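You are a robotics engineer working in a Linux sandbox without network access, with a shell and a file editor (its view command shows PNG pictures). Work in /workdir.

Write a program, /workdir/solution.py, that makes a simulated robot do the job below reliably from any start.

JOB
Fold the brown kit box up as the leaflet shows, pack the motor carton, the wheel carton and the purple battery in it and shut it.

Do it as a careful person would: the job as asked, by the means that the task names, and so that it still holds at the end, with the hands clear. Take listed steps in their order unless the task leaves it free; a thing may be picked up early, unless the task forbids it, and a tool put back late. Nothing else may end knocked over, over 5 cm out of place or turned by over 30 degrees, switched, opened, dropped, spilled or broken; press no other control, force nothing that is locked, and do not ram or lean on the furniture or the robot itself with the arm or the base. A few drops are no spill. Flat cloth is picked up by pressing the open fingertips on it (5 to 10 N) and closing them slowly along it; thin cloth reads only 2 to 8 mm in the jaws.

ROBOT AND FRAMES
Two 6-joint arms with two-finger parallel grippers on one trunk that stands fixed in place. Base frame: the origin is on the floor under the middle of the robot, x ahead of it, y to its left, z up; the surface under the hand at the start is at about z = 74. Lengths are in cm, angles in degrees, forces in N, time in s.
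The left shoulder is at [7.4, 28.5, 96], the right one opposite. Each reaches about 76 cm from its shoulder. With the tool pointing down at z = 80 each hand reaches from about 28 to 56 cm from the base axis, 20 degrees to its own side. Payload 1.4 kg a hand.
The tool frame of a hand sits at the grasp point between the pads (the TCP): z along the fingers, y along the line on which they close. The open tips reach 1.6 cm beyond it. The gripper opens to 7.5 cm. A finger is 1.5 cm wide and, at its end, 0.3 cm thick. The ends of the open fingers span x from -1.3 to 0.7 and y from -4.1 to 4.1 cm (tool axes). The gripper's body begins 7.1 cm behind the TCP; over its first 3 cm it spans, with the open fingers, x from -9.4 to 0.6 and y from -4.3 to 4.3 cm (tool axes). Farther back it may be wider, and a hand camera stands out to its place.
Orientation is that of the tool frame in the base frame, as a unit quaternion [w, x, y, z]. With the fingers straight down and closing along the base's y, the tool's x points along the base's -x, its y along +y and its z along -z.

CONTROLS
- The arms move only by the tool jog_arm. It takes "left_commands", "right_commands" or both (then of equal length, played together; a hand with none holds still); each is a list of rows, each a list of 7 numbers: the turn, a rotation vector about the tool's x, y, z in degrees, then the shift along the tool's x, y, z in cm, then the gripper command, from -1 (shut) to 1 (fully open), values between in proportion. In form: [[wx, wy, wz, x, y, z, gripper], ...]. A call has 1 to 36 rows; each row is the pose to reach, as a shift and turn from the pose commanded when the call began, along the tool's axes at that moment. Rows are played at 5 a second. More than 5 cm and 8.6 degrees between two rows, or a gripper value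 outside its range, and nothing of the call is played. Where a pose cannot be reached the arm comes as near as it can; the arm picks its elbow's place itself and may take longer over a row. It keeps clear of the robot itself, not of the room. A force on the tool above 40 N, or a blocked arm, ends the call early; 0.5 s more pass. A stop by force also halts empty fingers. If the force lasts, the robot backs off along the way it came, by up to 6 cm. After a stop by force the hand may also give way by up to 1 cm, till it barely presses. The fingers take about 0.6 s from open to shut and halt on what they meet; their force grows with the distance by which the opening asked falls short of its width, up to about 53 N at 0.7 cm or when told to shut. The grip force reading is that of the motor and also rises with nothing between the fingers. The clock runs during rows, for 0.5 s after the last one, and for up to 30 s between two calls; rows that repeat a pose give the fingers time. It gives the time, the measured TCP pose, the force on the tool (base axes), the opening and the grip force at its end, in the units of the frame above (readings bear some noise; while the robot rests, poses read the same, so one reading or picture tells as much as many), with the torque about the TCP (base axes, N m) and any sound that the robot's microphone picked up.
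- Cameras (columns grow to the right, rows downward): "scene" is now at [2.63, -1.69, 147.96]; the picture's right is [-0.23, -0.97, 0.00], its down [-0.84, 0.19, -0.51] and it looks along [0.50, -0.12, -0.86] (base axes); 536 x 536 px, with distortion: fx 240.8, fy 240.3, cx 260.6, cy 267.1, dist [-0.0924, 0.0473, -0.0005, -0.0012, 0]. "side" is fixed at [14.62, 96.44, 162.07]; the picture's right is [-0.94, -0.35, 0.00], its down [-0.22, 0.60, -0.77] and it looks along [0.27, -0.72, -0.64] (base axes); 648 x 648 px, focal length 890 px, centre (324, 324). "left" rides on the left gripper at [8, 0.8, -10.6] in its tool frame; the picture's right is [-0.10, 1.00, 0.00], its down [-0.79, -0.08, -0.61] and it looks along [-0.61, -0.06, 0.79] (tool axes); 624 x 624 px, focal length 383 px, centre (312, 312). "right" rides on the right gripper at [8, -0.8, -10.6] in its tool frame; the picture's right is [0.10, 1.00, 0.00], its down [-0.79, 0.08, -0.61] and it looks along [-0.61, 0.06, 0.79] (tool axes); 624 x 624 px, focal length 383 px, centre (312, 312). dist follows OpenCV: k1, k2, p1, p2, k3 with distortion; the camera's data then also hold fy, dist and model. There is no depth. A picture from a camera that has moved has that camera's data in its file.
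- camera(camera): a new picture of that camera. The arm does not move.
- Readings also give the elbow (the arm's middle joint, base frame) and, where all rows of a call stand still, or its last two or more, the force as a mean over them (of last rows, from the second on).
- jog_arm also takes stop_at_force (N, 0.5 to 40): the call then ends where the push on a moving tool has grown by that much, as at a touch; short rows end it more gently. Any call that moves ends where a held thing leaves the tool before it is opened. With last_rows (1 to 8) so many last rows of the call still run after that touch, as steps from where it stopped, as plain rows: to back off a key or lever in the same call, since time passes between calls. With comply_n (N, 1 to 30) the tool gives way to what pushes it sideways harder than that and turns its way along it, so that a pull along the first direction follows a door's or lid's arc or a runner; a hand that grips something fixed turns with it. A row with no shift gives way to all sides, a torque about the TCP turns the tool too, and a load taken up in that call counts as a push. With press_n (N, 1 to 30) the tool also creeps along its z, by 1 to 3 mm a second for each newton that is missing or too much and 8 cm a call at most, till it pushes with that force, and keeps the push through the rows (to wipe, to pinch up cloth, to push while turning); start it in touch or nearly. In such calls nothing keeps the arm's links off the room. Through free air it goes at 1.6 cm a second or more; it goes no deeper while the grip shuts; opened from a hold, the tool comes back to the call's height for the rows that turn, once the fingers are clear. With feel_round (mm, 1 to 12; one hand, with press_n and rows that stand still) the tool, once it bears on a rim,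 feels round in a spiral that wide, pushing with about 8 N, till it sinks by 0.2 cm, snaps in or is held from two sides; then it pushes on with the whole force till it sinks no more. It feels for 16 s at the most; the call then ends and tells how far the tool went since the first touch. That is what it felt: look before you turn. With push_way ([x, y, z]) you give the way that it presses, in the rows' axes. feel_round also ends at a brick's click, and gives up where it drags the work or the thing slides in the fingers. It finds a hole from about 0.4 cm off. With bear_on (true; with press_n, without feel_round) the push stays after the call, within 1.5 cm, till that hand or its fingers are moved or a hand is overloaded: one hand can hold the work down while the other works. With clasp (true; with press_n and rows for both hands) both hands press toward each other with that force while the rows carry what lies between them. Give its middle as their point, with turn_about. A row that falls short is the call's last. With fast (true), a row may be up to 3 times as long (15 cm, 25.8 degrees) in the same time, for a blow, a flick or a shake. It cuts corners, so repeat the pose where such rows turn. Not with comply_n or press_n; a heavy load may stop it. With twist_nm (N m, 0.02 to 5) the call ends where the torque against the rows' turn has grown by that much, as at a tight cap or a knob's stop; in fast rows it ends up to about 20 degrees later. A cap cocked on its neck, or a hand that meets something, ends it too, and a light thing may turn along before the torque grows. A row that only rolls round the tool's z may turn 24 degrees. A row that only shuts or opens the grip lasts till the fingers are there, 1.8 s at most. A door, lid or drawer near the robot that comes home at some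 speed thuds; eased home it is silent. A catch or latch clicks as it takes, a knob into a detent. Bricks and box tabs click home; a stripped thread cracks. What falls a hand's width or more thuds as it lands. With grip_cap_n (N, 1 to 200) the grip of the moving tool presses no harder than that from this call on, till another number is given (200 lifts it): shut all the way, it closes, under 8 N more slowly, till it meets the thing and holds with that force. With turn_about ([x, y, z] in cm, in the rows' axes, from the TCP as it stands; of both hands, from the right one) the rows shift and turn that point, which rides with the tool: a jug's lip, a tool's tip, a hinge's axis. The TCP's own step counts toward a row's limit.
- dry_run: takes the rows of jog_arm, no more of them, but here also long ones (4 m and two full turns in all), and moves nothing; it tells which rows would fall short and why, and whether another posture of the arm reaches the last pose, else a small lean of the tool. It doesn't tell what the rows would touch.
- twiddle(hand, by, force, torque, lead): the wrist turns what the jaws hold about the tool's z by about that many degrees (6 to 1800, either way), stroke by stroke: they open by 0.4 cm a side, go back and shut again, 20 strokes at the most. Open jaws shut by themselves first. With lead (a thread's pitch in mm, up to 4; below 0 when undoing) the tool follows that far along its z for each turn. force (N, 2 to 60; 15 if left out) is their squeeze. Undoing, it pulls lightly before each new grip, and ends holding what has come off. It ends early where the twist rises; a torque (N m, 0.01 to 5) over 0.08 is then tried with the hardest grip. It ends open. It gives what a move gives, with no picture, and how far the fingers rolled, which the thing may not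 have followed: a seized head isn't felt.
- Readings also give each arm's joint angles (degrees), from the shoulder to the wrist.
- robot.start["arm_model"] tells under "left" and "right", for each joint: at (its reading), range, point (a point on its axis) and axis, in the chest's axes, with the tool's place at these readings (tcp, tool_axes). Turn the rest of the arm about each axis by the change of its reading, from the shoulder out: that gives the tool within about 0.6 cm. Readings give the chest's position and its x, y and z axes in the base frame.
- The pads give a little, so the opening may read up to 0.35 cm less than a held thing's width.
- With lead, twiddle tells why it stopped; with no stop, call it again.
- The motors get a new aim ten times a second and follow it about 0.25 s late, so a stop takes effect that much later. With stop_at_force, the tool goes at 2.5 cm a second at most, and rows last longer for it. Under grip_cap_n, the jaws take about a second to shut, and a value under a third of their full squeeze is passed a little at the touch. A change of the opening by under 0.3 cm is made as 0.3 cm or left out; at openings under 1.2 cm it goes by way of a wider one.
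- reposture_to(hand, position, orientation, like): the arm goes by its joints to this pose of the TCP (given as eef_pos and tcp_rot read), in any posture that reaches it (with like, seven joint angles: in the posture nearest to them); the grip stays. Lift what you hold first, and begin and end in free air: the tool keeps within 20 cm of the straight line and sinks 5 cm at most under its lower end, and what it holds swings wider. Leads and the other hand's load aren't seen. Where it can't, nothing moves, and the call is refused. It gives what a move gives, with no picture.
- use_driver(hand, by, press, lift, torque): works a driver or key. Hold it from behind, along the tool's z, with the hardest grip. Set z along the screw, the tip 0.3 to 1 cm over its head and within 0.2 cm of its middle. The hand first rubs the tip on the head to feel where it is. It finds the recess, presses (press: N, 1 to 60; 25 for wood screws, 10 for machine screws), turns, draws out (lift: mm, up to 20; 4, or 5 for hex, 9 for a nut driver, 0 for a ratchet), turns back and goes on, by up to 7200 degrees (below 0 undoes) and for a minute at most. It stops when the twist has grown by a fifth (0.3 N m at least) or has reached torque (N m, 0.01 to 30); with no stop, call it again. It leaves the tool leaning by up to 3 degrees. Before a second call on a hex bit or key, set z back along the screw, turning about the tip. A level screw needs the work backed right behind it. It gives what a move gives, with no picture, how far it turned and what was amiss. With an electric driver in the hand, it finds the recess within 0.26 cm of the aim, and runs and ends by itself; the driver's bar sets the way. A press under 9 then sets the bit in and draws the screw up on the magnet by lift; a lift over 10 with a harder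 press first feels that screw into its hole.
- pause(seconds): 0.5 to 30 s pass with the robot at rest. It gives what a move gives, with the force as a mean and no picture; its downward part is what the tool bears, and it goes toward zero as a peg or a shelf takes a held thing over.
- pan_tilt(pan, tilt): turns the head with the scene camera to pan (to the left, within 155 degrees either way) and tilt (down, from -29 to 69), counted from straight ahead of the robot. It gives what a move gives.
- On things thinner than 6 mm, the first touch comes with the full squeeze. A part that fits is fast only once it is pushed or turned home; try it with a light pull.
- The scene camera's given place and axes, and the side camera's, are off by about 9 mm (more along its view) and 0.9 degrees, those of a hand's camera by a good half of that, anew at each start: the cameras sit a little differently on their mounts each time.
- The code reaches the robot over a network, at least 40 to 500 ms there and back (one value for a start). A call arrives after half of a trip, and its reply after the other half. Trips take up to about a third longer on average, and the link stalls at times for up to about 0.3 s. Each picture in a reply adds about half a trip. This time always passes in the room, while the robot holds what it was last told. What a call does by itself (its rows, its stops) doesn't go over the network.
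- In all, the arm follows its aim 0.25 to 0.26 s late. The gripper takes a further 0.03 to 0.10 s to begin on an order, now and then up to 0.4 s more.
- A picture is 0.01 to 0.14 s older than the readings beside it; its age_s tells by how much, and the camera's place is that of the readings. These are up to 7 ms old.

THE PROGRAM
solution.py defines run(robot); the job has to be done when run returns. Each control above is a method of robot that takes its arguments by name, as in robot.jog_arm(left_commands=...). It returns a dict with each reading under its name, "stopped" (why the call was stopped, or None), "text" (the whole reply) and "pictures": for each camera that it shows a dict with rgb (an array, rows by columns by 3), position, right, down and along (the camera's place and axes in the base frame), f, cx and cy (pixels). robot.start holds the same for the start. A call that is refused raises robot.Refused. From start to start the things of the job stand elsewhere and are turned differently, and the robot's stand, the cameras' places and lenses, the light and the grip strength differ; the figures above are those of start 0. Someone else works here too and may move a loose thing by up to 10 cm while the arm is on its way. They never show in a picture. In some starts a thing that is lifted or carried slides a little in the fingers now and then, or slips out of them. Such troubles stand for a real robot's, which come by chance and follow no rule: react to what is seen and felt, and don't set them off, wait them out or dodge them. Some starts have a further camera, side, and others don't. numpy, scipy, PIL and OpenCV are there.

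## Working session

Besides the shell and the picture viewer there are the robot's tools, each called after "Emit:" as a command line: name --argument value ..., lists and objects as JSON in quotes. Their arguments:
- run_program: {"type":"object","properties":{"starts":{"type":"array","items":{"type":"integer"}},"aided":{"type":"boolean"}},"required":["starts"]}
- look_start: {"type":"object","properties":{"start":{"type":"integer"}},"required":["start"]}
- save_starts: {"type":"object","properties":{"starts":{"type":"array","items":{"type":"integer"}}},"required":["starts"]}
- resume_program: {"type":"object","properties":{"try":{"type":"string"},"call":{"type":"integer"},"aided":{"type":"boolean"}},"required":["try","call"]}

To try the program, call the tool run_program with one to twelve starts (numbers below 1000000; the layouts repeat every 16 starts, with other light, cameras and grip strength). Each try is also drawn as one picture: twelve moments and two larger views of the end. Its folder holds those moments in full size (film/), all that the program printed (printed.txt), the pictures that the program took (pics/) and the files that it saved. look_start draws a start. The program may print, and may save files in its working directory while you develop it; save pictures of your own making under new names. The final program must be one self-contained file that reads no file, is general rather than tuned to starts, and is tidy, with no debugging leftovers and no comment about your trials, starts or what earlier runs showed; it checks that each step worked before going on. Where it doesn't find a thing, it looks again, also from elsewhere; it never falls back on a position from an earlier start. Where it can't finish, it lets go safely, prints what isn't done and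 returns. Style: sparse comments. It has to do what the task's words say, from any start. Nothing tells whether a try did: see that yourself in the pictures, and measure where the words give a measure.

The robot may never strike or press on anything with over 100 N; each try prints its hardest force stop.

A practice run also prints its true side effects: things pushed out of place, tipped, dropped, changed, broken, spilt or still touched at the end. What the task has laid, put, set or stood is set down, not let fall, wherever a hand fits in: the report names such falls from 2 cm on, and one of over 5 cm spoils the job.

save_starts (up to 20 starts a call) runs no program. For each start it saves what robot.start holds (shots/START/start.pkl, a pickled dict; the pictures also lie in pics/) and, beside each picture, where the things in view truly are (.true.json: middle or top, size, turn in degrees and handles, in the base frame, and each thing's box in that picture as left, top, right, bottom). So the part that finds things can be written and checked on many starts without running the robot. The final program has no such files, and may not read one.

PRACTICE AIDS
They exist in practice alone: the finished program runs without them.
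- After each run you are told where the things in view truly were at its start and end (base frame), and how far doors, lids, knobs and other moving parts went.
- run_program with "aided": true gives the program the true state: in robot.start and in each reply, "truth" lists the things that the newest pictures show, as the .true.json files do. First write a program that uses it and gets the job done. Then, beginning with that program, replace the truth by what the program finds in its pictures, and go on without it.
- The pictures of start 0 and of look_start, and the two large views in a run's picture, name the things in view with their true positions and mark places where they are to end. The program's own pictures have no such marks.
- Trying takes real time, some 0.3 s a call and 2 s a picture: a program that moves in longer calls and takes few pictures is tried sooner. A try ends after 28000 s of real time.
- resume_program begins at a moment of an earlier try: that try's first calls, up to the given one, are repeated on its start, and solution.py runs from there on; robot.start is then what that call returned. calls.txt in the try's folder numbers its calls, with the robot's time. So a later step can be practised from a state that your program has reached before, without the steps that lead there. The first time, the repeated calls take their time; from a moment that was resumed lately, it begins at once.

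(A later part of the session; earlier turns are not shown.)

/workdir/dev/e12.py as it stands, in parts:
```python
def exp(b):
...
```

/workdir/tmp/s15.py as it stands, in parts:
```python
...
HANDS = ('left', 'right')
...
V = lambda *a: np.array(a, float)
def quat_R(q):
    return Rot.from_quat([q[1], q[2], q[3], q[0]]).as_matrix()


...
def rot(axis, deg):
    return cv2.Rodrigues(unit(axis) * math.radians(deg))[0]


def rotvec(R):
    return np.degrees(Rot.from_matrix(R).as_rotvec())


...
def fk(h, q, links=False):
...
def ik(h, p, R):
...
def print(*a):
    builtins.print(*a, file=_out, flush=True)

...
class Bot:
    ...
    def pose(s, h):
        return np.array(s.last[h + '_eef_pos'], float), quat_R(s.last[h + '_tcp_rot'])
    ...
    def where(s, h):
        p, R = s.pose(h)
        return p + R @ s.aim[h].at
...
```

View /workdir/tmp/a.png

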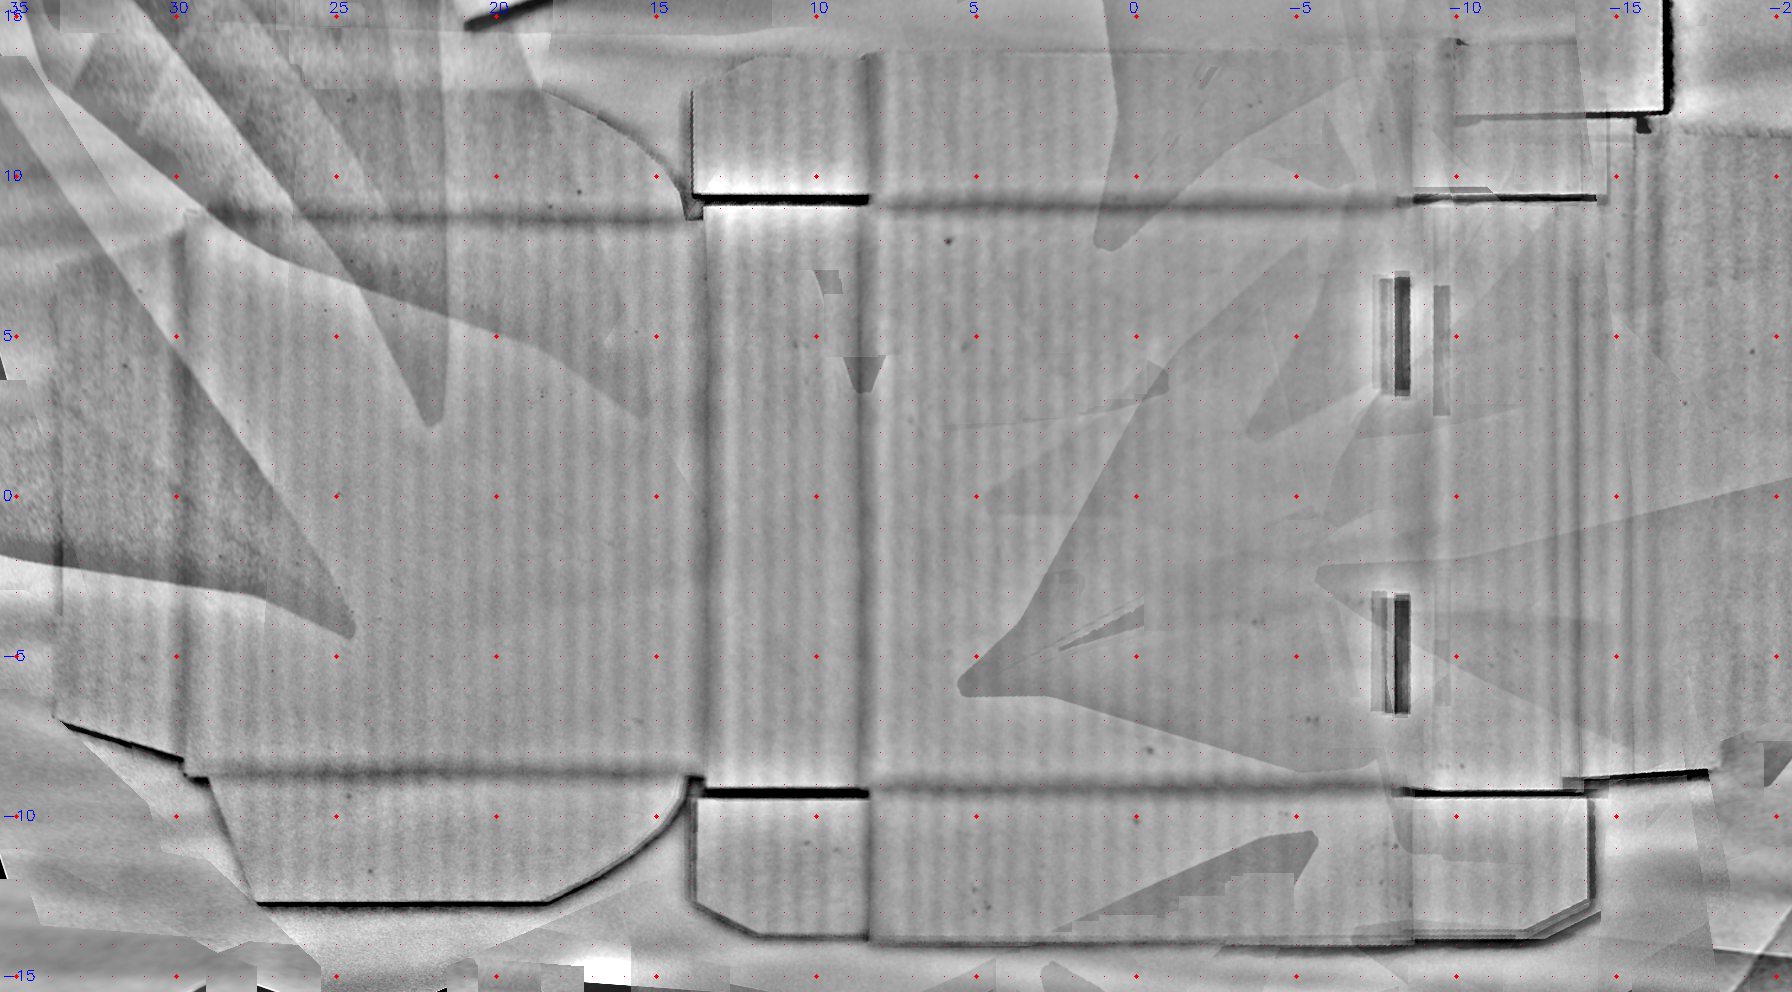

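```bash
cd /workdir; cat > dev/model.py <<'EOF'

# The kit box in its own frame: u across, v towards the lid, w up, from the middle of the floor's underside.
CARD = 0.3


def _panels():
    both = lambda half: half + [(-u, v) for u, v in half[::-1]]
    P = {
        'floor': (None, None, both([(9.15, -8.65), (9.15, 8.68)])),
        'front wall': ('floor', (0, -8.65, 0, -1), both([(9.15, -13.45), (9.15, -8.65)])),
        'wall top': ('front wall', (0, -13.45, 0, -1), both([(8.85, -14.15), (8.85, -13.45)])),
        'inner wall': ('wall top', (0, -14.15, 0, -1), both([(3.2, -18.55), (3.3, -18.85), (6.7, -18.85), (6.8, -18.55), (8.6, -18.55), (8.8, -14.15)])),
        'back wall': ('floor', (0, 8.68, 0, 1), both([(9.15, 8.68), (9.15, 13.47)])),
        'lid': ('back wall', (0, 13.47, 0, 1), both([(8.7, 13.47), (8.7, 29.8)])),
        'lid flap': ('lid', (0, 29.8, 0, 1), both([(8.2, 29.8), (7.0, 33.7)])),
    }
    for name, s in (('left', -1), ('right', 1)):
        m = lambda pts: [(s * u, v) for u, v in pts][::s]
        P[name + ' side'] = ('floor', (s * 9.15, 0, s, 0), m([(9.15, -8.3), (13.95, -8.3), (13.95, 8.33), (9.15, 8.33)]))
        P[name + ' front ear'] = (name + ' side', (0, -8.3, 0, -1), m([(9.4, -14.15), (12.7, -14.15), (13.7, -12.3), (13.7, -8.3), (9.4, -8.3)]))
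        P[name + ' back ear'] = (name + ' side', (0, 8.33, 0, 1), m([(9.4, 8.33), (13.7, 8.33), (13.7, 12.0), (12.7, 13.8), (9.4, 13.8)]))
        P[name + ' lid wing'] = ('lid', (s * 8.7, 0, s, 0), m([(8.7, 14.0), (9.7, 14.4), (11.4, 16.3), (12.65, 18.4), (12.65, 27.5), (8.7, 29.0)]))
    return {n: (p, h, np.array(q, float)) for n, (p, h, q) in P.items()}


PANELS = _panels()
NAMES = list(PANELS)
SLOTS = [np.array([(s * 3.1, -8.15), (s * 3.1, -7.7), (s * 6.9, -7.7), (s * 6.9, -8.15)][::s]) for s in (-1, 1)]


def frames(angles):
    """For each panel the turn and shift that take it from the flat blank to its place."""
    F = {'floor': (np.eye(3), np.zeros(3))}
    for n, (parent, hinge, _) in PANELS.items():
        if parent:
            R, t = F[parent]
            at = V(hinge[0], hinge[1], CARD / 2)
            H = rot(np.cross(V(*hinge[2:], 0), Z), angles.get(n, 0.0))
            F[n] = R @ H, t + R @ (at - H @ at)
    return F


def _sites(step=1.3):
    """Short pieces of the cut edges and creases: panel, middle, half length as a vector, and the child for a crease."""
    out = []
    for k, (n, (parent, hinge, poly)) in enumerate(PANELS.items()):
        for ring in [poly] + (SLOTS if n == 'floor' else []):
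            for a, b in zip(ring, np.roll(ring, -1, 0)):
                length = np.linalg.norm(b - a)
                count = max(1, round(length / step))
                for i in range(count if length > 0.8 else 0):
                    mid = a + (b - a) * (i + 0.5) / count
                    on = [c for c, (p, h, _) in PANELS.items() if n in (c, p) and h and abs((mid - h[:2]) @ h[2:]) < 0.01]
                    if n not in on:
                        out.append((k, *mid, CARD / 2, *((b - a) / count / 2), 0, NAMES.index(on[0]) if on else -1))
    out = np.array(out)
    return out[:, 0].astype(int), out[:, 1:4], out[:, 4:7], out[:, 7].astype(int)


SITE_PANEL, SITE_AT, SITE_HALF, SITE_CHILD = _sites()


def inside(poly, q):
    a, b = poly[:, None], np.roll(poly, -1, 0)[:, None]
    with np.errstate(divide='ignore', invalid='ignore'):
        cross = ((a[..., 1] > q[:, 1]) != (b[..., 1] > q[:, 1])) & (
            q[:, 0] < a[..., 0] + (q[:, 1] - a[..., 1]) * (b[..., 0] - a[..., 0]) / (b[..., 1] - a[..., 1]))
    return cross.sum(0) % 2 == 1


def hidden(F, eye, P, slack=0.5):
    """Which of the points P some panel hides from the eye."""
    out = np.zeros(len(P), bool)
    far = np.linalg.norm(P - eye, axis=1)
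    for n, (R, t) in F.items():
        e, q = (eye - t) @ R, (P - t) @ R
        with np.errstate(divide='ignore', invalid='ignore'):
            s = (CARD / 2 - e[2]) / (q[:, 2] - e[2])
        cut = (s > 0) & ((1 - s) * far > slack) & (abs(q[:, 2] - CARD / 2) > 0.2)
        if cut.any():
            out[cut] |= inside(PANELS[n][2], e[:2] + (q[cut, :2] - e[:2]) * s[cut, None])
    return out
EOF
cat > dev/see.py <<'EOF'

class View:
    """A picture with its camera; R holds the camera's right, down and along as columns."""
    def __init__(s, pic):
        s.rgb = pic['rgb']
        s.p, s.R = np.array(pic['position'], float), np.array([pic['right'], pic['down'], pic['along']], float).T
        s.K = np.array([[pic['f'], 0, pic['cx']], [0, pic.get('fy', pic['f']), pic['cy']], [0, 0, 1]], float)
        if 'dist' in pic:
            s.rgb = cv2.undistort(s.rgb, s.K, np.array(pic['dist'], float))
        c = cv2.GaussianBlur(s.rgb.astype(np.float32), (0, 0), 0.6)
        s.grey = np.log(c[..., :2].mean(2) + 10)
        s.free = np.ones(s.grey.shape, np.uint8)

    def project(s, P, pose=None):
        p, R = pose or (s.p, s.R)
        q = (P - p) @ R
        return q[..., :2] / np.maximum(q[..., 2:], 1e-3) * s.K.diagonal()[:2] + s.K[:2, 2]

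    def ground(s, uv, z):
        d = np.concatenate([(uv - s.K[:2, 2]) / s.K.diagonal()[:2], np.ones_like(uv[..., :1])], -1) @ s.R.T
        return s.p + d * (z - s.p[2]) / d[..., 2:]

    def sample(s, image, uv):
        flat = uv.reshape(len(uv), -1, 2).astype(np.float32)
        return cv2.remap(image, flat, None, cv2.INTER_LINEAR, borderMode=cv2.BORDER_CONSTANT).reshape(uv.shape[:-1])


def placed(angles):
    F = frames(angles)
    R = np.array([F[n][0] for n in NAMES])[SITE_PANEL]
    t = np.array([F[n][1] for n in NAMES])[SITE_PANEL]
    return F, R, np.einsum('nij,nj->ni', R, SITE_AT) + t


class Edges:
    """How well the picture shows each piece of edge, at offsets across its expected place."""
    def __init__(s, view, pose, angles, reach, which=None):
        eye = pose[0]
        F, R, P = placed(angles)
        half, up = np.einsum('nij,nj->ni', R, SITE_HALF), R[:, :, 2]
        out = np.cross(half, up)
        out /= np.linalg.norm(out, axis=1, keepdims=True)
        look = eye - P
        face = np.sign((look * up).sum(1))
        crease = SITE_CHILD >= 0
        bend = np.array([angles.get(n, 0.0) for n in NAMES])[SITE_CHILD] * crease
        shows = ~crease & ((look * out).sum(1) > 0)
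        s.lift = np.where(shows, 0, face * CARD / 2)[:, None] * up
        s.lift -= (crease * face * CARD / 2 * np.tan(np.radians(np.clip(bend, 0, 100)) / 2))[:, None] * out
        P = P + s.lift
        uv = view.project(P, pose)
        along = (view.project(P + half, pose) - view.project(P - half, pose)) / 2
        length = np.linalg.norm(along, axis=1)
        normal = along[:, ::-1] * [-1, 1] / (length[:, None] + 1e-6)
        across = lambda d: abs(((view.project(P + d, pose) - uv) * normal).sum(1))
        width = np.where(crease, across(0.3 * out), shows * across(CARD / 2 * up))
        ok = (((P - eye) @ pose[1][:, 2]) > 4) & (length > 1.5) & (view.sample(view.free, uv) > 0)
        ok &= ~crease | (abs((look * up).sum(1)) > 0.15 * np.linalg.norm(look, axis=1))
        if which is not None:
            ok &= which
        ok[ok] = ~hidden(F, eye, P[ok])
        s.view, s.ids = view, np.flatnonzero(ok)
        s.uv, s.normal, s.lift = uv[ok], normal[ok], s.lift[ok]
        s.offsets = np.arange(-reach, reach + 0.1, 0.5)
        if not ok.any():
            s.odds = np.zeros((0, len(s.offsets)))
            return
        pad = 16
        steps = np.arange(-reach - pad / 2, reach + pad / 2 + 0.1, 0.5)
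        grid = (s.uv[:, None, None] + steps[:, None, None] * s.normal[:, None, None]
                + np.linspace(-0.85, 0.85, 9)[:, None] * along[ok][:, None, None])
        grey, seen = view.sample(view.grey, grid).mean(2), view.sample(view.free, grid).min(2) > 0
        rows, mid = np.arange(len(grey))[:, None], np.arange(len(s.offsets)) + pad
        at = lambda k: grey[rows, mid + k]
        flank = np.clip(np.round(2 * width[ok] + 3), 4, pad).astype(int)[:, None]
        core = np.clip(np.round(width[ok]), 1, 4).astype(int)[:, None]
        line = np.minimum(at(flank), at(-flank)) - (at(core) + at(0) + at(-core)) / 3
        step = abs(at(2) + at(3) - at(-2) - at(-3) - 0.3 * (at(8) - at(-8))) / 2
        flat = (crease & (bend < 20))[ok, None]
        sure = (shows & (width > 0.6))[ok, None]
        strength = np.where(flat, line / 0.018, np.where(sure, np.maximum(line / 0.05, np.minimum(step / 0.04, 0.8)),
                                                         np.maximum(line / 0.05, step / 0.025)))
        strength = np.maximum(strength, 0)
        odds = 0.05 + strength ** 2 / (1 + strength ** 2) * (1 + 0.15 * np.minimum(strength, 6))
        valid = seen[rows, mid] & seen[rows, mid + flank] & seen[rows, mid - flank]
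        s.odds = np.where(valid, odds, 0.2)

    def shift(s, pose, P):
        return ((s.view.project(P[s.ids] + s.lift, pose) - s.uv) * s.normal).sum(1)

    def match(s, shift, sigma):
        """The likely offset of each piece near the given one, and its weight."""
        near = np.exp(-0.5 * ((s.offsets - shift[:, None]) / sigma) ** 2)
        w = near * s.odds ** 2
        total = w.sum(1) + 1e-9
        level = total / (near.sum(1) + 1e-9)
        return (w * s.offsets).sum(1) / total, level / (level + 0.1)

    def score(s, shift):
        k = np.clip(np.round((shift - s.offsets[0]) * 2), 0, len(s.offsets) - 1).astype(int)
        return np.log(s.odds[np.arange(len(k)), k] / 0.2)


def refine(views, state, x0, spread, sigmas=(6, 4, 3, 2, 1.5, 1), which=None):
    """Fits x to the edges in the views; state(x) gives each camera's pose in the box's frame, and the angles."""
    x = np.array(x0, float)
    for sigma in sigmas:
        poses, angles = state(x)
        edges = [Edges(v, p, angles, np.ceil(3 * sigma + 2), which) for v, p in zip(views, poses)]

        def shifts(x):
            poses, angles = state(x)
            P = placed(angles)[2]
            return [e.shift(p, P) for e, p in zip(edges, poses)]
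        zero = np.concatenate(shifts(x))
        J = np.array([np.concatenate(shifts(x + 0.01 * d)) - zero for d in np.eye(len(x))]).T / 0.01
        cuts, dx = np.cumsum([len(e.ids) for e in edges])[:-1], np.zeros(len(x))
        for _ in range(8):
            now = np.split(J @ dx, cuts)
            aim, w = map(np.concatenate, zip(*[e.match(d, sigma) for e, d in zip(edges, now)]))
            w = w / (1.0 + 0.3 * sigma ** 2)
            info = J.T @ (J * w[:, None])
            new = np.linalg.solve(info + np.diag(spread ** -2.0), J.T @ (w * aim) + (x0 - x) / spread ** 2)
            dx += 1.5 * (new - dx)
        x += dx
    scores = [e.score(d) for e, d in zip(edges, np.split(J @ dx, cuts))]
    return x, info, edges, scores
EOF
cat > dev/lib.py <<'EOF'
import sys,pickle,json,glob,os
for _f in ('kin','model','see'): exec(open(f'/workdir/dev/{_f}.py').read())
def draw(view,pose,angles,scores=None,edges=None,k=1):
    im=cv2.resize(view.rgb[...,::-1],None,fx=k,fy=k,interpolation=cv2.INTER_CUBIC).copy()
    e=Edges(view,pose,angles,2); sc=e.score(np.zeros(len(e.ids)))
    for p,s in zip(e.uv,sc): cv2.circle(im,(int((p[0]+.5)*k*8-4),int((p[1]+.5)*k*8-4)),10,(0,255,0) if s>0.3 else (0,0,255) if s<-0.3 else (0,255,255),-1,cv2.LINE_AA,3)
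    return im
def grid(ims,cols,sz=None,out='/workdir/tmp/a.png'):
    ims=[cv2.resize(i,(sz,sz),interpolation=cv2.INTER_AREA) if sz else i for i in ims]
    while len(ims)%cols: ims.append(ims[0]*0)
    cv2.imwrite(out,np.vstack([np.hstack(ims[i:i+cols]) for i in range(0,len(ims),cols)]))
EOF
cat > tmp/g1.py <<'EOF'
exec(open('dev/lib.py').read())
out=pickle.load(open('tmp/f1.pkl','rb'))
res=[];ims=[]
def darkmask(v):
    c=cv2.GaussianBlur(v.rgb.astype(np.float32),(0,0),1.5)
    bad=((c[...,0]-c[...,2])<0.36*c[...,0]+3).astype(np.uint8)
    bad=cv2.dilate(cv2.morphologyEx(bad,cv2.MORPH_OPEN,np.ones((9,9))),np.ones((9,9)))
    return 1-bad
for n in (0,3,7):
  for hand in HANDS:
    items=[t for t in out if t[0]==n and t[1]==hand]
    med=np.median([t[6][5] for t in items])
    for _,h,c,r,o,B,x1,f in items:
        v=View(c); v.free=darkmask(v)
        tip=np.array(r[h+'_eef_pos'])
        def state(x):
            D=Rot.from_rotvec(np.radians(x[3:])).as_matrix()
            return [(B.T@(tip+x[:3]+D@(v.p-tip)-o),B.T@D@v.R)],{}
        D=Rot.from_rotvec(np.radians(x1[3:])).as_matrix()
        starts=[V(*(v.p+x1[:3]-tip-D@(v.p-tip)),*x1[3:])]+[V(a,b,0,0,0,med) for a,b in((0,0),(.8,0),(-.8,0),(0,.8),(0,-.8))]
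        best=None
        for x0 in starts:
            x,info,e,sc=refine([v],state,x0,V(3,3,3,8,8,8),(8,6,4,3,2,1.5,1,1))
            if best is None or sc[0].sum()>best[0]: best=(sc[0].sum(),x,info,len(sc[0]))
        s,x,info,m=best
        sd=np.sqrt(np.diag(np.linalg.inv(info+1e-4*np.eye(6))))
        print(n,h[0],int(s),m,x.round(1),sd.round(1)[[0,2,3,5]]) if n!=7 else 0
        res.append((n,h,c,r,o,B,x,info,s,m,state(x)[0][0]))
        if n==3: ims.append(draw(v,state(x)[0][0],{}))
pickle.dump(res,open('tmp/g1.pkl','wb')); grid(ims[8:20],4,470)
EOF
time python3 tmp/g1.py
```

```text
0 l 199 141 [-0.2  0.5 -0.4 -0.3 -0.3  7.8] [0.  0.  0.1 0.1]
0 l 240 207 [-1.   0.6 -0.1 -1.1  5.7  6.8] [0.  0.  0.1 0.1]
0 l 120 105 [ 0.1  1.6 -1.4 -2.5  3.   5.1] [0.  0.  0.2 0.1]
0 l 333 215 [ 0.8  0.8 -0.1 -1.2  0.1  7.3] [0.  0.  0.1 0. ]
0 l 192 148 [-0.5 -0.2 -0.2 -5.7  4.1  4.7] [0.1 0.  0.1 0.1]
0 l 183 131 [ 0.3  0.6 -0.3 -3.3  2.4  6. ] [0.1 0.  0.1 0.1]
0 l 116 97 [ 0.1  0.9 -0.  -4.2  2.   5.9] [0.1 0.  0.2 0.1]
0 l 17 225 [-1.4  1.8  2.2  0.7  2.6 10. ] [0.  0.  0.1 0.1]
0 l 153 117 [ 0.5  1.4  0.  -4.5  4.6  5.1] [0.  0.  0.1 0.1]
0 l 152 111 [0.1 1.1 0.  0.5 5.8 6.8] [0.  0.1 0.2 0.1]
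0 l 232 186 [-1.1  0.7 -1.  -2.5  2.5  6.8] [0.  0.  0.1 0.1]
0 l 201 166 [-0.2 -0.3  0.5 -5.6  4.8  4.9] [0.1 0.  0.1 0.1]
0 l 168 142 [-0.6  0.9 -0.5 -2.1  4.8  6.4] [0.  0.  0.1 0.1]
0 l 119 93 [ 0.2  1.2  0.1 -3.7  4.9  4.5] [0.1 0.  0.1 0.1]
0 r 209 142 [ 0.1  0.8 -0.9 -0.2 -2.  -0.5] [0.  0.  0.1 0.1]
0 r 234 209 [ 0.6  0.3 -0.9 -0.3 -1.6 -0.3] [0.  0.  0.1 0. ]
0 r 297 188 [ 0.5  0.7 -0.7 -0.8 -1.1 -0.3] [0.  0.  0.1 0.1]
0 r 128 105 [ 0.7 -0.5 -1.   1.3 -0.6 -0.3] [0.  0.  0.2 0.1]
0 r 341 213 [ 0.6  0.5 -0.1  0.1 -1.1 -0.7] [0.  0.1 0.1 0.1]
0 r 285 182 [ 0.5  0.9 -0.6 -0.7 -1.5 -0.5] [0.  0.  0.1 0.1]
0 r 382 242 [-0.2  1.1 -0.5 -0.7 -1.5 -0.4] [0.  0.  0.1 0. ]
0 r 212 132 [ 0.7  0.3 -0.3 -0.2 -1.  -0.8] [0.1 0.  0.1 0.1]
0 r 325 210 [ 0.1  0.6 -0.4  0.3 -1.6 -0.7] [0.  0.  0.1 0. ]
0 r 168 131 [ 0.4 -0.2 -0.7  0.2 -0.6 -0.2] [0.  0.  0.1 0.1]
0 r 339 251 [ 0.8  0.6 -0.8 -0.6 -0.8  0.1] [0. 0. 0. 0.]
0 r 290 183 [ 0.3  0.8 -0.8  0.1 -1.8 -0.7] [0.1 0.  0.1 0.1]
0 r 221 148 [ 0.6  0.2 -0.3 -0.3 -1.  -1. ] [0.1 0.  0.1 0.1]
0 r 139 115 [ 0.5 -0.1 -0.8  0.  -1.   0.1] [0.1 0.  0.1 0.1]
3 l 162 143 [-0.1  0.6 -0.  -0.5  0.2 -0.3] [0.  0.1 0.2 0.1]
3 l 230 183 [-0.1 -0.2  0.4 -1.3 -0.6  0.1] [0.  0.  0.1 0. ]
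3 l 138 100 [-0.1 -0.1  0.5 -2.  -0.2 -0.6] [0.1 0.1 0.3 0.1]
3 l 159 112 [-0.1 -0.1  0.6 -1.3 -2.   0.2] [0.1 0.  0.2 0.1]
3 l 211 165 [-0.4  0.4  0.3 -1.1 -1.   0.6] [0.  0.  0.1 0.1]
3 l 163 133 [-0.  -0.2  0.5 -0.9  0.4 -0.1] [0.1 0.  0.1 0.1]
3 l 236 175 [-0.4 -0.6  0.2 -1.5 -0.6  0.2] [0.  0.  0.1 0. ]
3 l 225 166 [-0.2  0.4  0.  -0.2  0.4  0.1] [0.1 0.  0.1 0. ]
3 l 113 85 [-0.2 -0.   0.7  0.1  1.5 -0.5] [0.1 0.1 0.3 0.2]
3 l 146 122 [-0.3  0.8 -0.2 -0.6 -0.2 -0.5] [0.1 0.  0.2 0.1]
3 l 238 195 [-0.2  0.   0.3 -1.4 -1.1 -0. ] [0.  0.  0.1 0.1]
3 l 219 164 [-0.5  0.3 -0.  -0.   0.5  0.1] [0.  0.  0.1 0.1]
3 l 286 238 [-0.3 -0.1  0.4 -1.1 -1.7  0.2] [0. 0. 0. 0.]
3 l 171 121 [-0.1  0.8 -0.3 -1.1  0.3  0.1] [0.  0.1 0.2 0.1]
3 r 247 164 [ 1.1 -1.3 -0.3 -4.6  0.6  3.1] [0.  0.  0.1 0. ]
3 r 173 119 [ 0.1 -0.9 -1.1 -4.1  1.   2.7] [0.1 0.  0.1 0.1]
3 r 205 154 [ 0.3 -0.6 -1.4 -3.5  0.7  2.5] [0.  0.  0.1 0. ]
3 r 210 152 [ 0.6 -1.3 -0.5 -3.8  1.4  3. ] [0.  0.  0.1 0.1]
3 r 244 158 [ 0.  -0.6 -0.6 -3.2  1.2  2.9] [0.  0.  0.1 0.1]
3 r 60 141 [ 3.4  2.1  0.2  3.1 18.  15.2] [0.1 0.1 0.1 0.1]
3 r 232 174 [ 0.8 -1.4 -0.9 -4.4  0.5  2.2] [0.  0.  0.1 0.1]
3 r 69 243 [ 1.8 -1.1 -1.6  0.6  5.3  4.3] [0.  0.  0.1 0. ]
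3 r 49 173 [ 0.5  5.1 -0.4 -8.2  0.3  4.1] [0.1 0.  0.1 0.1]
3 r 194 146 [ 0.4 -1.  -0.2 -2.9  1.5  3.6] [0.  0.  0.1 0.1]
3 r 160 134 [ 0.6 -0.8 -1.2 -4.7  1.7  2.3] [0.1 0.  0.1 0.1]
3 r 121 95 [-0.1 -1.1 -0.7 -2.9  2.1  2.2] [0.  0.  0.2 0.1]
3 r 176 140 [ 0.3 -0.8 -0.6 -4.2  1.6  3.1] [0.  0.  0.1 0.1]
3 r 200 146 [ 0.6 -1.  -1.4 -4.7  0.9  2.1] [0.  0.  0.1 0.1]
real	0m30.441s
user	0m31.497s
sys	0m1.027s
```

View /workdir/tmp/a.png

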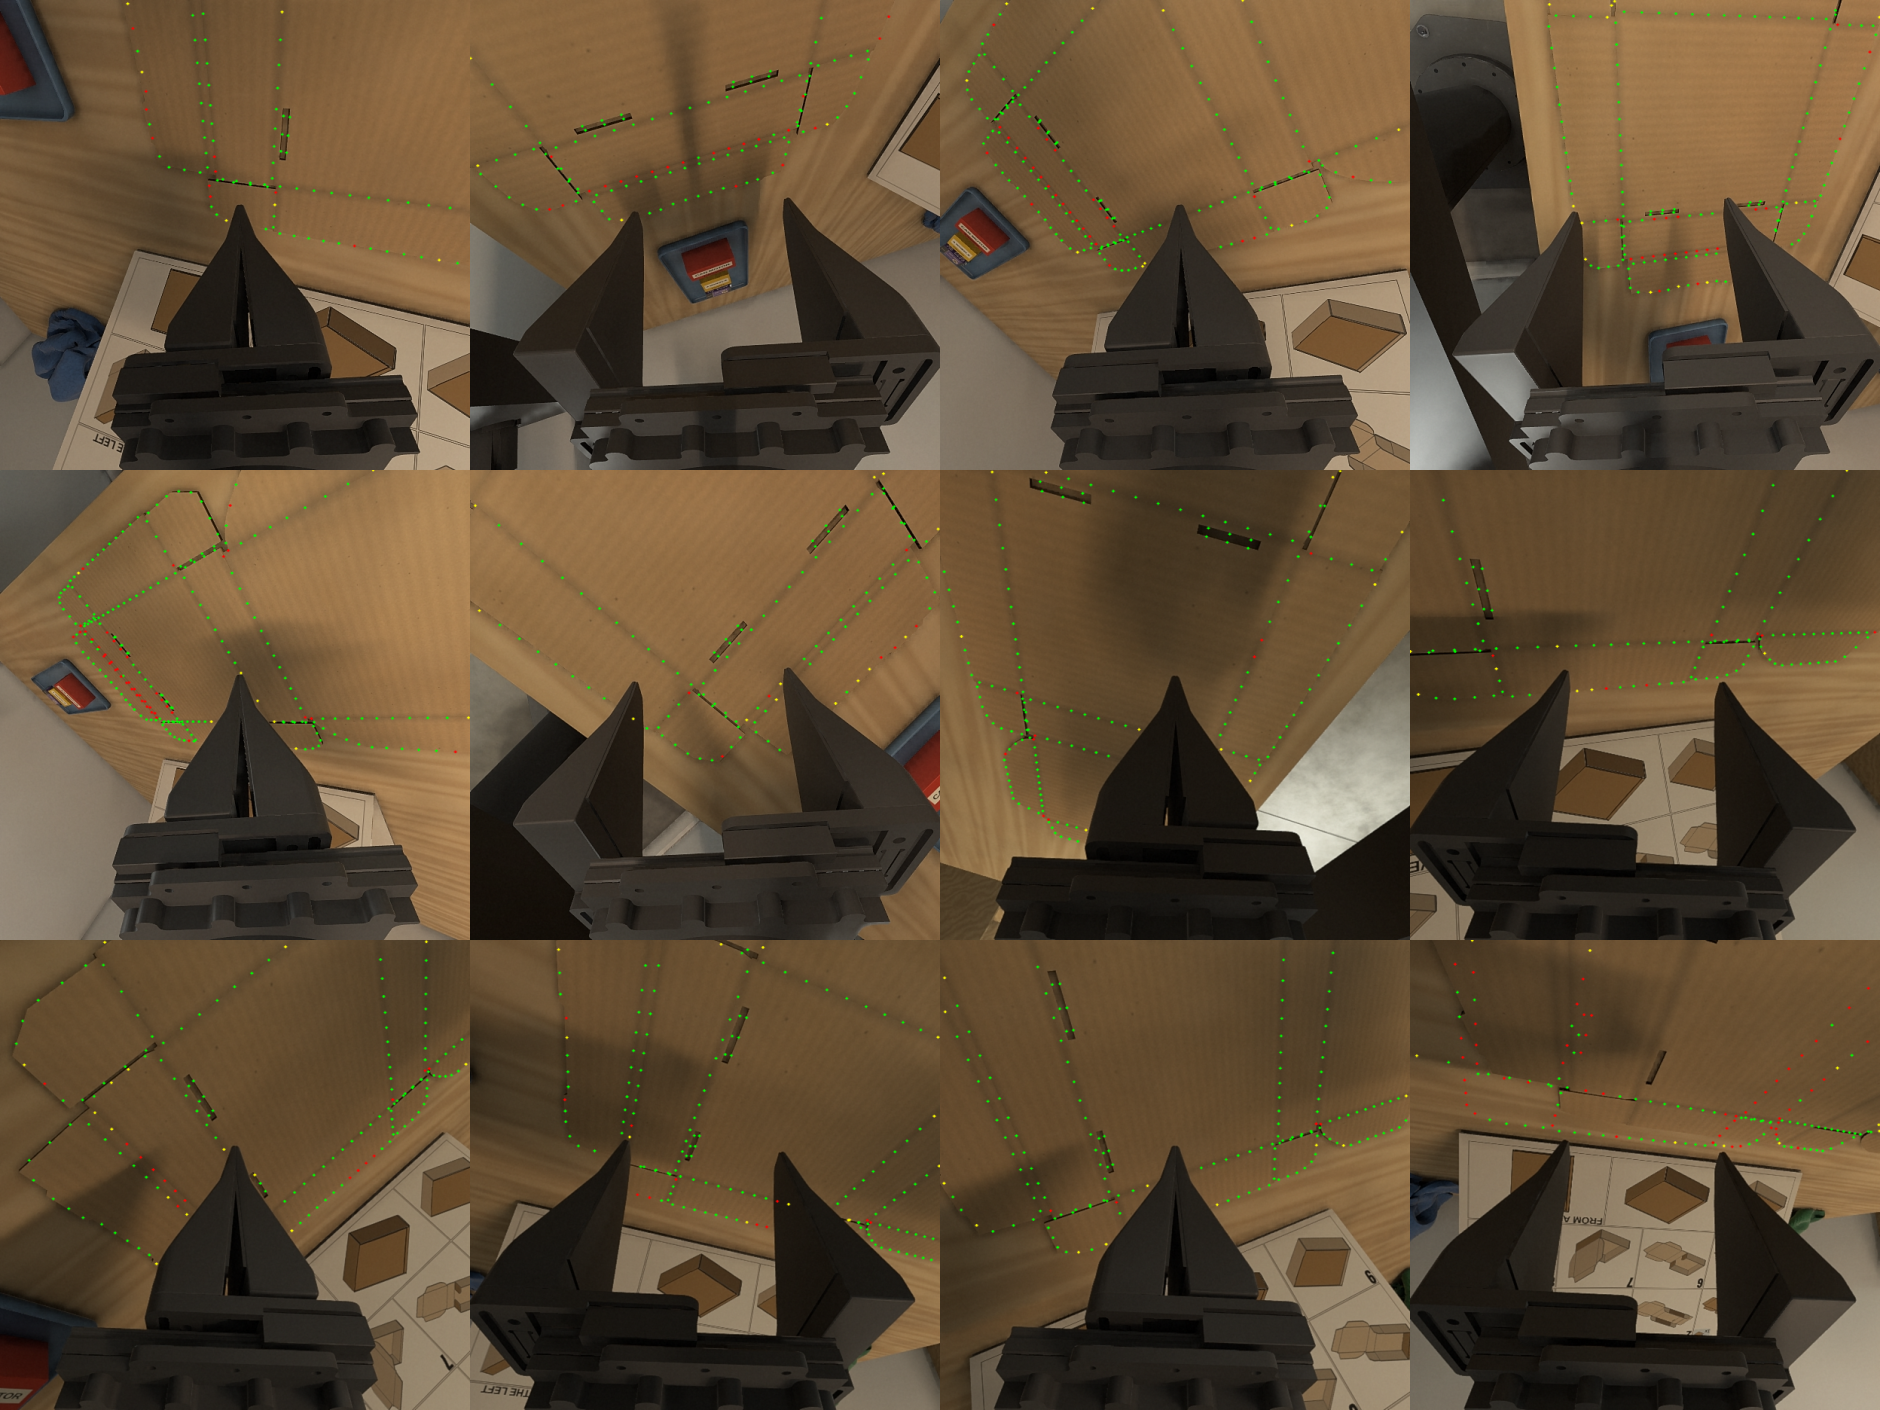

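```bash
cd /workdir; cat > tmp/g2.py <<'EOF'
exec(open('dev/lib.py').read())
from scipy.optimize import least_squares
np.set_printoptions(suppress=True,linewidth=200,precision=2)
res=pickle.load(open('tmp/g1.pkl','rb'))
def RV(d): return Rot.from_rotvec(np.radians(d)).as_matrix()
for mode in ('joint','joint+tool','tool'):
 print(mode)
 for n in (0,3,7):
  for h in HANDS:
    it=[t for t in res if t[0]==n and t[1]==h and t[8]/t[9]>0.95]
    D=[]
    for _,_,c,r,o,B,x,info,s,m,pose in it:
        p,R=np.array(r[h+'_eef_pos']),quat_R(r[h+'_tcp_rot']); v=View(c)
        q=np.delete(np.array(r[h+'_joint angles']),2)
        D.append((ik(h,p,R),R.T@(v.p-p),R.T@v.R,o+B@pose[0],B@pose[1],q))
    o=it[0][4]
    def f(z,raw=False):
        out=[]
        for q,cp,cR,tp,tR,_ in D:
            p,R=fk(h,q+z[:6]*('joint' in mode))
            if 'tool' in mode: p=p+R@z[13:16]; R=R@RV(z[16:19])
            W=rot(Z,z[12]); 
            P=p+R@(cp+z[6:9]); C=R@RV(z[9:12])@cR
            e=rotvec(W@tR@C.T); tipm=o+W@(tp-o)+W@tR@(C.T@(p-P))
            out.append(np.r_[(tipm-p)/0.1,e/0.2])
        if raw: return np.array(out)*[.1,.1,.1,.2,.2,.2]
        return np.r_[np.ravel(out),z[:6]/4,z[6:9]/0.4,z[9:12]/0.4,z[12]/0.3,z[13:16]/0.5,z[16:19]/4]
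    z=least_squares(f,np.zeros(19)).x
    print(n,h[0],len(D),'rms',np.sqrt((f(z,True)**2).mean(0)),'q',z[:6],'cam',z[6:12],z[12].round(1),z[13:] if 'tool' in mode else '')
print(D[0][0],D[0][5],D[0][1],D[1][1])
EOF
python3 tmp/g2.py
```

```text
joint
0 l 13 rms [0.19 0.26 0.11 0.32 0.29 0.29] q [-1.89  0.72 -0.45  2.13 -1.84  6.42] cam [-0.5  -0.18 -0.24  0.19  0.23 -0.06] 0.7 
0 r 14 rms [0.16 0.1  0.12 0.41 0.22 0.2 ] q [ 0.38 -0.54  1.55 -2.12  0.83  0.24] cam [-0.57 -0.12  0.67  0.27  0.62  0.04] 0.1 
3 l 14 rms [0.09 0.1  0.11 0.56 0.63 0.2 ] q [-0.82 -0.21  0.69 -0.91 -1.4  -1.02] cam [ 0.3  -0.49 -0.42 -0.39  0.29  0.13] -0.3 
3 r 11 rms [0.27 0.27 0.19 0.63 0.34 0.18] q [-0.55  2.08 -2.7   3.77  1.38 -2.65] cam [-0.02  0.    0.03  0.31  0.42 -0.03] -1.1 
7 l 13 rms [0.13 0.16 0.07 0.22 0.32 0.16] q [-0.72  0.11 -0.33  0.57 -1.47  0.71] cam [ 0.51  0.23 -0.17  0.19  0.05 -0.06] 0.4 
7 r 14 rms [0.12 0.11 0.11 0.31 0.22 0.21] q [ 0.41 -0.02  0.39 -0.85  1.31 -1.44] cam [-0.73  0.1   0.94 -0.08  0.23 -0.02] 0.4 
joint+tool
0 l 13 rms [0.19 0.25 0.11 0.32 0.29 0.29] q [-1.89  0.73 -0.45  2.12 -1.84  3.64] cam [-0.13 -0.24  0.02  0.04 -0.01 -0.02] 0.7 [-0.33 -0.17 -0.24  0.16  0.24 -2.82]
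0 r 14 rms [0.16 0.1  0.12 0.41 0.23 0.2 ] q [ 0.38 -0.58  1.58 -2.11  0.82 -0.12] cam [-0.19 -0.04  0.19  0.02 -0.    0.01] 0.1 [-0.27 -0.1   0.58  0.26  0.64  0.38]
3 l 14 rms [0.1  0.1  0.11 0.56 0.63 0.19] q [-0.82 -0.19  0.69 -0.93 -1.42  0.03] cam [ 0.18 -0.11 -0.17  0.03  0.02  0.03] -0.3 [ 0.19 -0.24 -0.22 -0.44  0.28  1.16]
3 r 11 rms [0.27 0.27 0.19 0.63 0.35 0.18] q [-0.55  2.05 -2.66  3.74  1.38 -1.72] cam [-0.01  0.03 -0.1  -0.01 -0.   -0.02] -1.0 [ 0.07 -0.16  0.2   0.34  0.45 -0.94]
7 l 13 rms [0.13 0.16 0.07 0.22 0.32 0.16] q [-0.72  0.12 -0.34  0.56 -1.47  0.2 ] cam [ 0.22  0.09 -0.04 -0.    0.04 -0.02] 0.4 [ 0.3   0.07 -0.13  0.2   0.01 -0.55]
7 r 14 rms [0.12 0.11 0.11 0.31 0.22 0.21] q [ 0.41 -0.05  0.41 -0.84  1.31 -0.7 ] cam [-0.26  0.05  0.35 -0.01  0.01 -0.01] 0.4 [-0.43  0.01  0.64 -0.07  0.23 -0.75]
tool
0 l 13 rms [0.46 0.97 0.41 1.26 2.14 0.58] q [0. 0. 0. 0. 0. 0.] cam [ 0.03  0.3   1.44 -0.07  0.26  0.08] 0.3 [-0.18 -0.53 -1.36  0.97  1.15 -7.71]
0 r 14 rms [0.17 0.16 0.17 0.67 0.93 0.34] q [0. 0. 0. 0. 0. 0.] cam [-0.22 -0.14  0.27  0.03  0.01  0.02] 0.4 [-0.27  0.01  0.59  0.73  0.09 -0.25]
3 l 14 rms [0.11 0.21 0.22 0.84 0.92 0.31] q [0. 0. 0. 0. 0. 0.] cam [ 0.4  -0.2  -0.24  0.07  0.06  0.03] -0.3 [-0.1  -0.12 -0.04  0.48 -0.45  0.45]
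3 r 11 rms [0.41 0.61 0.25 1.67 1.6  0.65] q [0. 0. 0. 0. 0. 0.] cam [ 0.4   0.01  1.93  0.05  0.35 -0.03] -0.3 [-0.62 -0.93 -1.37  2.77  0.94 -2.8 ]
7 l 13 rms [0.13 0.2  0.18 0.63 0.91 0.35] q [0. 0. 0. 0. 0. 0.] cam [ 0.17  0.13  0.1   0.01  0.05 -0.04] 0.4 [ 0.32 -0.01 -0.34  1.05  0.12 -1.34]
7 r 14 rms [0.17 0.15 0.16 0.6  0.76 0.23] q [0. 0. 0. 0. 0. 0.] cam [-0.27  0.06  0.66  0.    0.05 -0.02] 0.7 [-0.49 -0.14  0.48  0.64 -0.09 -2.1 ]
[ 46.34  19.23 112.94  17.12 104.06   1.24] [ 46.3  19.2 112.9  17.1 104.    1.2] [  7.92  -0.78 -10.71] [  7.95  -0.75 -10.7 ]
```

```bash
cd /workdir; cat > tmp/g3.py <<'EOF'
exec(open('dev/lib.py').read())
from scipy.optimize import least_squares
np.set_printoptions(suppress=True,linewidth=200,precision=2)
res=pickle.load(open('tmp/g1.pkl','rb'))
def RV(d): return Rot.from_rotvec(np.radians(d)).as_matrix()
def grav(h,q):
    def U(q):
        p,R,(sh,el,j4,w,R4)=fk(h,q,True)
        return 9.81e-2*(1.3*(sh+el)[2]/2+1.0*(el+j4)[2]/2+0.45*(j4+w)[2]/2+0.4*w[2]+0.65*(p+R@V(-3.6,0,-10))[2])
    return -np.array([(U(q+0.01*e)-U(q))/np.radians(0.01) for e in np.eye(6)])
G={}
for n in (0,3,7):
  log,pics=pickle.load(open(f'runs/019_start{n}/log.pkl','rb'))
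  dirn={r['clock']:a for tag,r,a in log}
  for h in HANDS:
    it=[t for t in res if t[0]==n and t[1]==h and t[8]/t[9]>0.95]
    D=[]
    for _,_,c,r,o,B,x,info,s,m,pose in it:
        p,R=np.array(r[h+'_eef_pos']),quat_R(r[h+'_tcp_rot']); v=View(c); q=ik(h,p,R)
        D.append((q,R.T@(v.p-p),R.T@v.R,o+B@pose[0],B@pose[1],grav(h,q),dirn[r['clock']][h]['dirn']))
    G[n,h]=(D,it[0][4])
def solve(D,o,h,mode):
    def f(z,raw=False):
        out=[]
        for q,cp,cR,tp,tR,g,d in D:
            dq=z[:6]+z[13:19]*g*('c' in mode)+z[19:25]*np.tanh(g/0.02)*('b' in mode)+z[25:31]*d*('d' in mode)
            p,R=fk(h,q+dq); W=rot(Z,z[12])
            P=p+R@(cp+z[6:9]); C=R@RV(z[9:12])@cR
            e=rotvec(W@tR@C.T); tipm=o+W@(tp-o)+W@tR@(C.T@(p-P))
            out.append(np.r_[(tipm-p)/0.05,e/0.1])
        if raw: return np.array(out)*[.05,.05,.05,.1,.1,.1]
        return np.r_[np.ravel(out),z[:6]/4,z[6:9]/0.4,z[9:12]/0.4,z[12]/0.3,z[13:19]/V(.1,.3,.3,2,2,2),z[19:25]/V(.01,.01,.01,.01,1,1),z[25:]/0.5]
    z=least_squares(f,np.zeros(31)).x
    return z,f(z,True)
for mode in ('c','cb','cbd'):
  print(mode)
  for (n,h),(D,o) in G.items():
    z,r=solve(D,o,h,mode)
    print(n,h[0],'rms',np.sqrt((r**2).mean(0)),'q',z[:6].round(1),'c',z[14:19],'b',z[23:25],'d',z[25:] if 'd' in mode else '')
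print(np.array([d[5] for d in D]).T)
EOF
python3 tmp/g3.py
```

```text
c
0 l rms [0.16 0.24 0.12 0.33 0.2  0.29] q [-1.9  0.1 -0.9  2.1 -1.9  6.3] c [ 0.05  0.07  0.78 -0.81  1.25] b [0. 0.] d 
0 r rms [0.15 0.1  0.1  0.38 0.29 0.19] q [ 0.4 -1.1  1.2 -2.2  0.8  0.2] c [ 0.04  0.08  0.34 -0.74  2.21] b [0. 0.] d 
3 l rms [0.11 0.1  0.12 0.52 0.41 0.19] q [-0.8 -0.3  0.  -0.6 -1.4 -1.1] c [ 0.01  0.1   1.21 -1.32  1.53] b [0. 0.] d 
3 r rms [0.27 0.23 0.14 0.54 0.36 0.2 ] q [-0.5  2.3 -2.7  3.7  1.6 -2.5] c [-0.05 -0.03  1.35  2.4  -4.24] b [0. 0.] d 
7 l rms [0.07 0.13 0.07 0.19 0.19 0.12] q [-0.7 -0.7 -1.4  0.8 -1.4  0.8] c [ 0.07  0.18  1.44 -0.27  4.27] b [0. 0.] d 
7 r rms [0.11 0.11 0.1  0.27 0.23 0.2 ] q [ 0.4 -0.7  0.3 -0.7  1.3 -1.5] c [0.06 0.   0.53 0.02 4.  ] b [0. 0.] d 
cb
0 l rms [0.16 0.24 0.12 0.33 0.18 0.27] q [-1.9  0.1 -0.9  2.1 -1.9  6.3] c [ 0.05  0.07  0.77 -0.02 -2.19] b [-0.11  0.16] d 
0 r rms [0.15 0.1  0.1  0.38 0.28 0.18] q [ 0.4 -1.1  1.2 -2.2  0.8  0.2] c [ 0.04  0.07  0.35 -0.58 -1.13] b [-0.02  0.15] d 
3 l rms [0.11 0.1  0.13 0.51 0.41 0.19] q [-0.8 -0.3  0.1 -0.6 -1.4 -1.1] c [ 0.01  0.08  1.21 -2.51 -0.25] b [0.17 0.09] d 
3 r rms [0.26 0.24 0.14 0.53 0.36 0.18] q [-0.5  2.3 -2.6  3.6  1.6 -2.6] c [-0.05 -0.03  1.35  0.72  1.12] b [ 0.26 -0.37] d 
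7 l rms [0.07 0.12 0.07 0.19 0.19 0.11] q [-0.7 -0.6 -1.4  0.8 -1.3  0.8] c [ 0.07  0.17  1.41 -0.64  0.46] b [0.05 0.18] d 
7 r rms [0.11 0.11 0.1  0.27 0.23 0.2 ] q [ 0.4 -0.7  0.3 -0.7  1.3 -1.5] c [ 0.06 -0.01  0.53 -0.47  2.24] b [0.08 0.09] d 
cbd
0 l rms [0.1  0.18 0.11 0.26 0.2  0.26] q [-1.9  0.  -1.2  2.  -1.9  6.4] c [ 0.08  0.13  0.66 -0.63 -1.82] b [-0.06  0.02] d [-0.26 -0.04  0.12  0.1  -0.16 -0.12]
0 r rms [0.14 0.12 0.09 0.31 0.3  0.18] q [ 0.4 -1.2  1.  -2.2  0.8  0.2] c [ 0.05  0.14  0.15 -1.09 -1.19] b [-0.19  0.16] d [-0.04 -0.11 -0.08 -0.1  -0.25  0.02]
3 l rms [0.13 0.07 0.12 0.48 0.31 0.17] q [-0.7  0.2  0.3 -1.1 -1.5 -1. ] c [-0.05  0.09  0.34 -1.68 -0.03] b [ 0.21 -0.06] d [-0.06 -0.08 -0.19 -0.39  0.17 -0.07]
3 r rms [0.22 0.16 0.13 0.46 0.31 0.17] q [-0.6  1.2 -3.3  3.9  1.5 -2.8] c [0.11 0.06 0.37 2.58 1.35] b [ 0.32 -0.39] d [-0.27 -0.17  0.39  0.01  0.1   0.06]
7 l rms [0.06 0.09 0.06 0.19 0.17 0.15] q [-0.8 -0.1 -1.3  0.5 -1.4  0.7] c [ 0.03  0.18  0.98 -0.8  -0.13] b [ 0.06 -0.05] d [-0.21  0.04  0.   -0.08 -0.09 -0.12]
7 r rms [0.09 0.08 0.09 0.27 0.18 0.16] q [ 0.4 -0.5  0.2 -0.9  1.3 -1.6] c [ 0.06  0.02  0.52 -1.2   1.  ] b [ 0.17 -0.09] d [-0.18 -0.06 -0.01  0.04 -0.12 -0.09]
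[[-0.   -0.   -0.   -0.   -0.   -0.   -0.   -0.   -0.   -0.   -0.   -0.   -0.   -0.  ]
 [ 7.68  9.09  8.77 11.11 10.57  8.73 11.07 11.83  9.35  9.78  8.08 10.21  7.89  8.34]
 [ 4.99  4.54  4.14  4.51  4.82  4.93  5.07  5.14  4.95  4.93  4.69  5.23  4.87  4.19]
 [ 0.64  0.68  0.64 -0.26 -0.07  0.17  0.21  0.32  0.54  0.71  0.57  0.38  0.09  0.19]
 [-0.09  0.17  0.21 -0.22  0.18  0.07 -0.    0.18  0.14  0.12 -0.05  0.02 -0.1   0.22]
 [ 0.01 -0.03 -0.03  0.02 -0.02 -0.   -0.01 -0.02 -0.   -0.03  0.02  0.01 -0.01 -0.02]]
```

```bash
cd /workdir; cat > tmp/g4.py <<'EOF'
exec(open('dev/lib.py').read())
res=pickle.load(open('tmp/g1.pkl','rb'))
k=34;u=(-14.5,14.5);v=(-20,35)
us=np.arange(u[1],u[0],-1/k); vs=np.arange(v[1],v[0],-1/k)
P=np.stack([*np.meshgrid(us,vs,indexing='ij'),np.full((len(us),len(vs)),CARD)],-1)
A=W=0
for n,h,c,r,o,B,x,info,s,m,pose in res:
    if s/m<1.05: continue
    w=View(c); cc=cv2.GaussianBlur(w.rgb.astype(np.float32),(0,0),1.5)
    bad=((cc[...,0]-cc[...,2])<0.42*cc[...,0]+5).astype(np.uint8); free=1-cv2.dilate(cv2.morphologyEx(bad,cv2.MORPH_OPEN,np.ones((7,7))),np.ones((25,25))).astype(np.float32)
    hp=w.grey-cv2.GaussianBlur(w.grey*free,(0,0),14)/(cv2.GaussianBlur(free,(0,0),14)+1e-3)
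    uv=w.project(P,pose); d=pose[0]-P; rr=np.linalg.norm(d,axis=2)
    wt=w.sample(free,uv)*(d[...,2]/rr)**3/rr**3
    A=A+np.clip(w.sample(hp,uv),-.2,.2)*wt; W=W+wt
im=np.clip(150+900*A/(W+1e-12),0,255).astype(np.uint8); im=cv2.cvtColor(im,cv2.COLOR_GRAY2BGR)
px=lambda a,b:(int((v[1]-b)*k),int((u[1]-a)*k))
for n,(p,h,poly) in PANELS.items():
    for q in poly: cv2.circle(im,px(*q),2,(0,0,255),-1)
for s in SLOTS:
    for q in s: cv2.circle(im,px(*q),2,(0,0,255),-1)
for q in SITE_AT: cv2.circle(im,px(*q[:2]),1,(0,255,0),-1)
cv2.imwrite('tmp/a.png',im)
EOF
python3 tmp/g4.py
```

```text
(no output)
```

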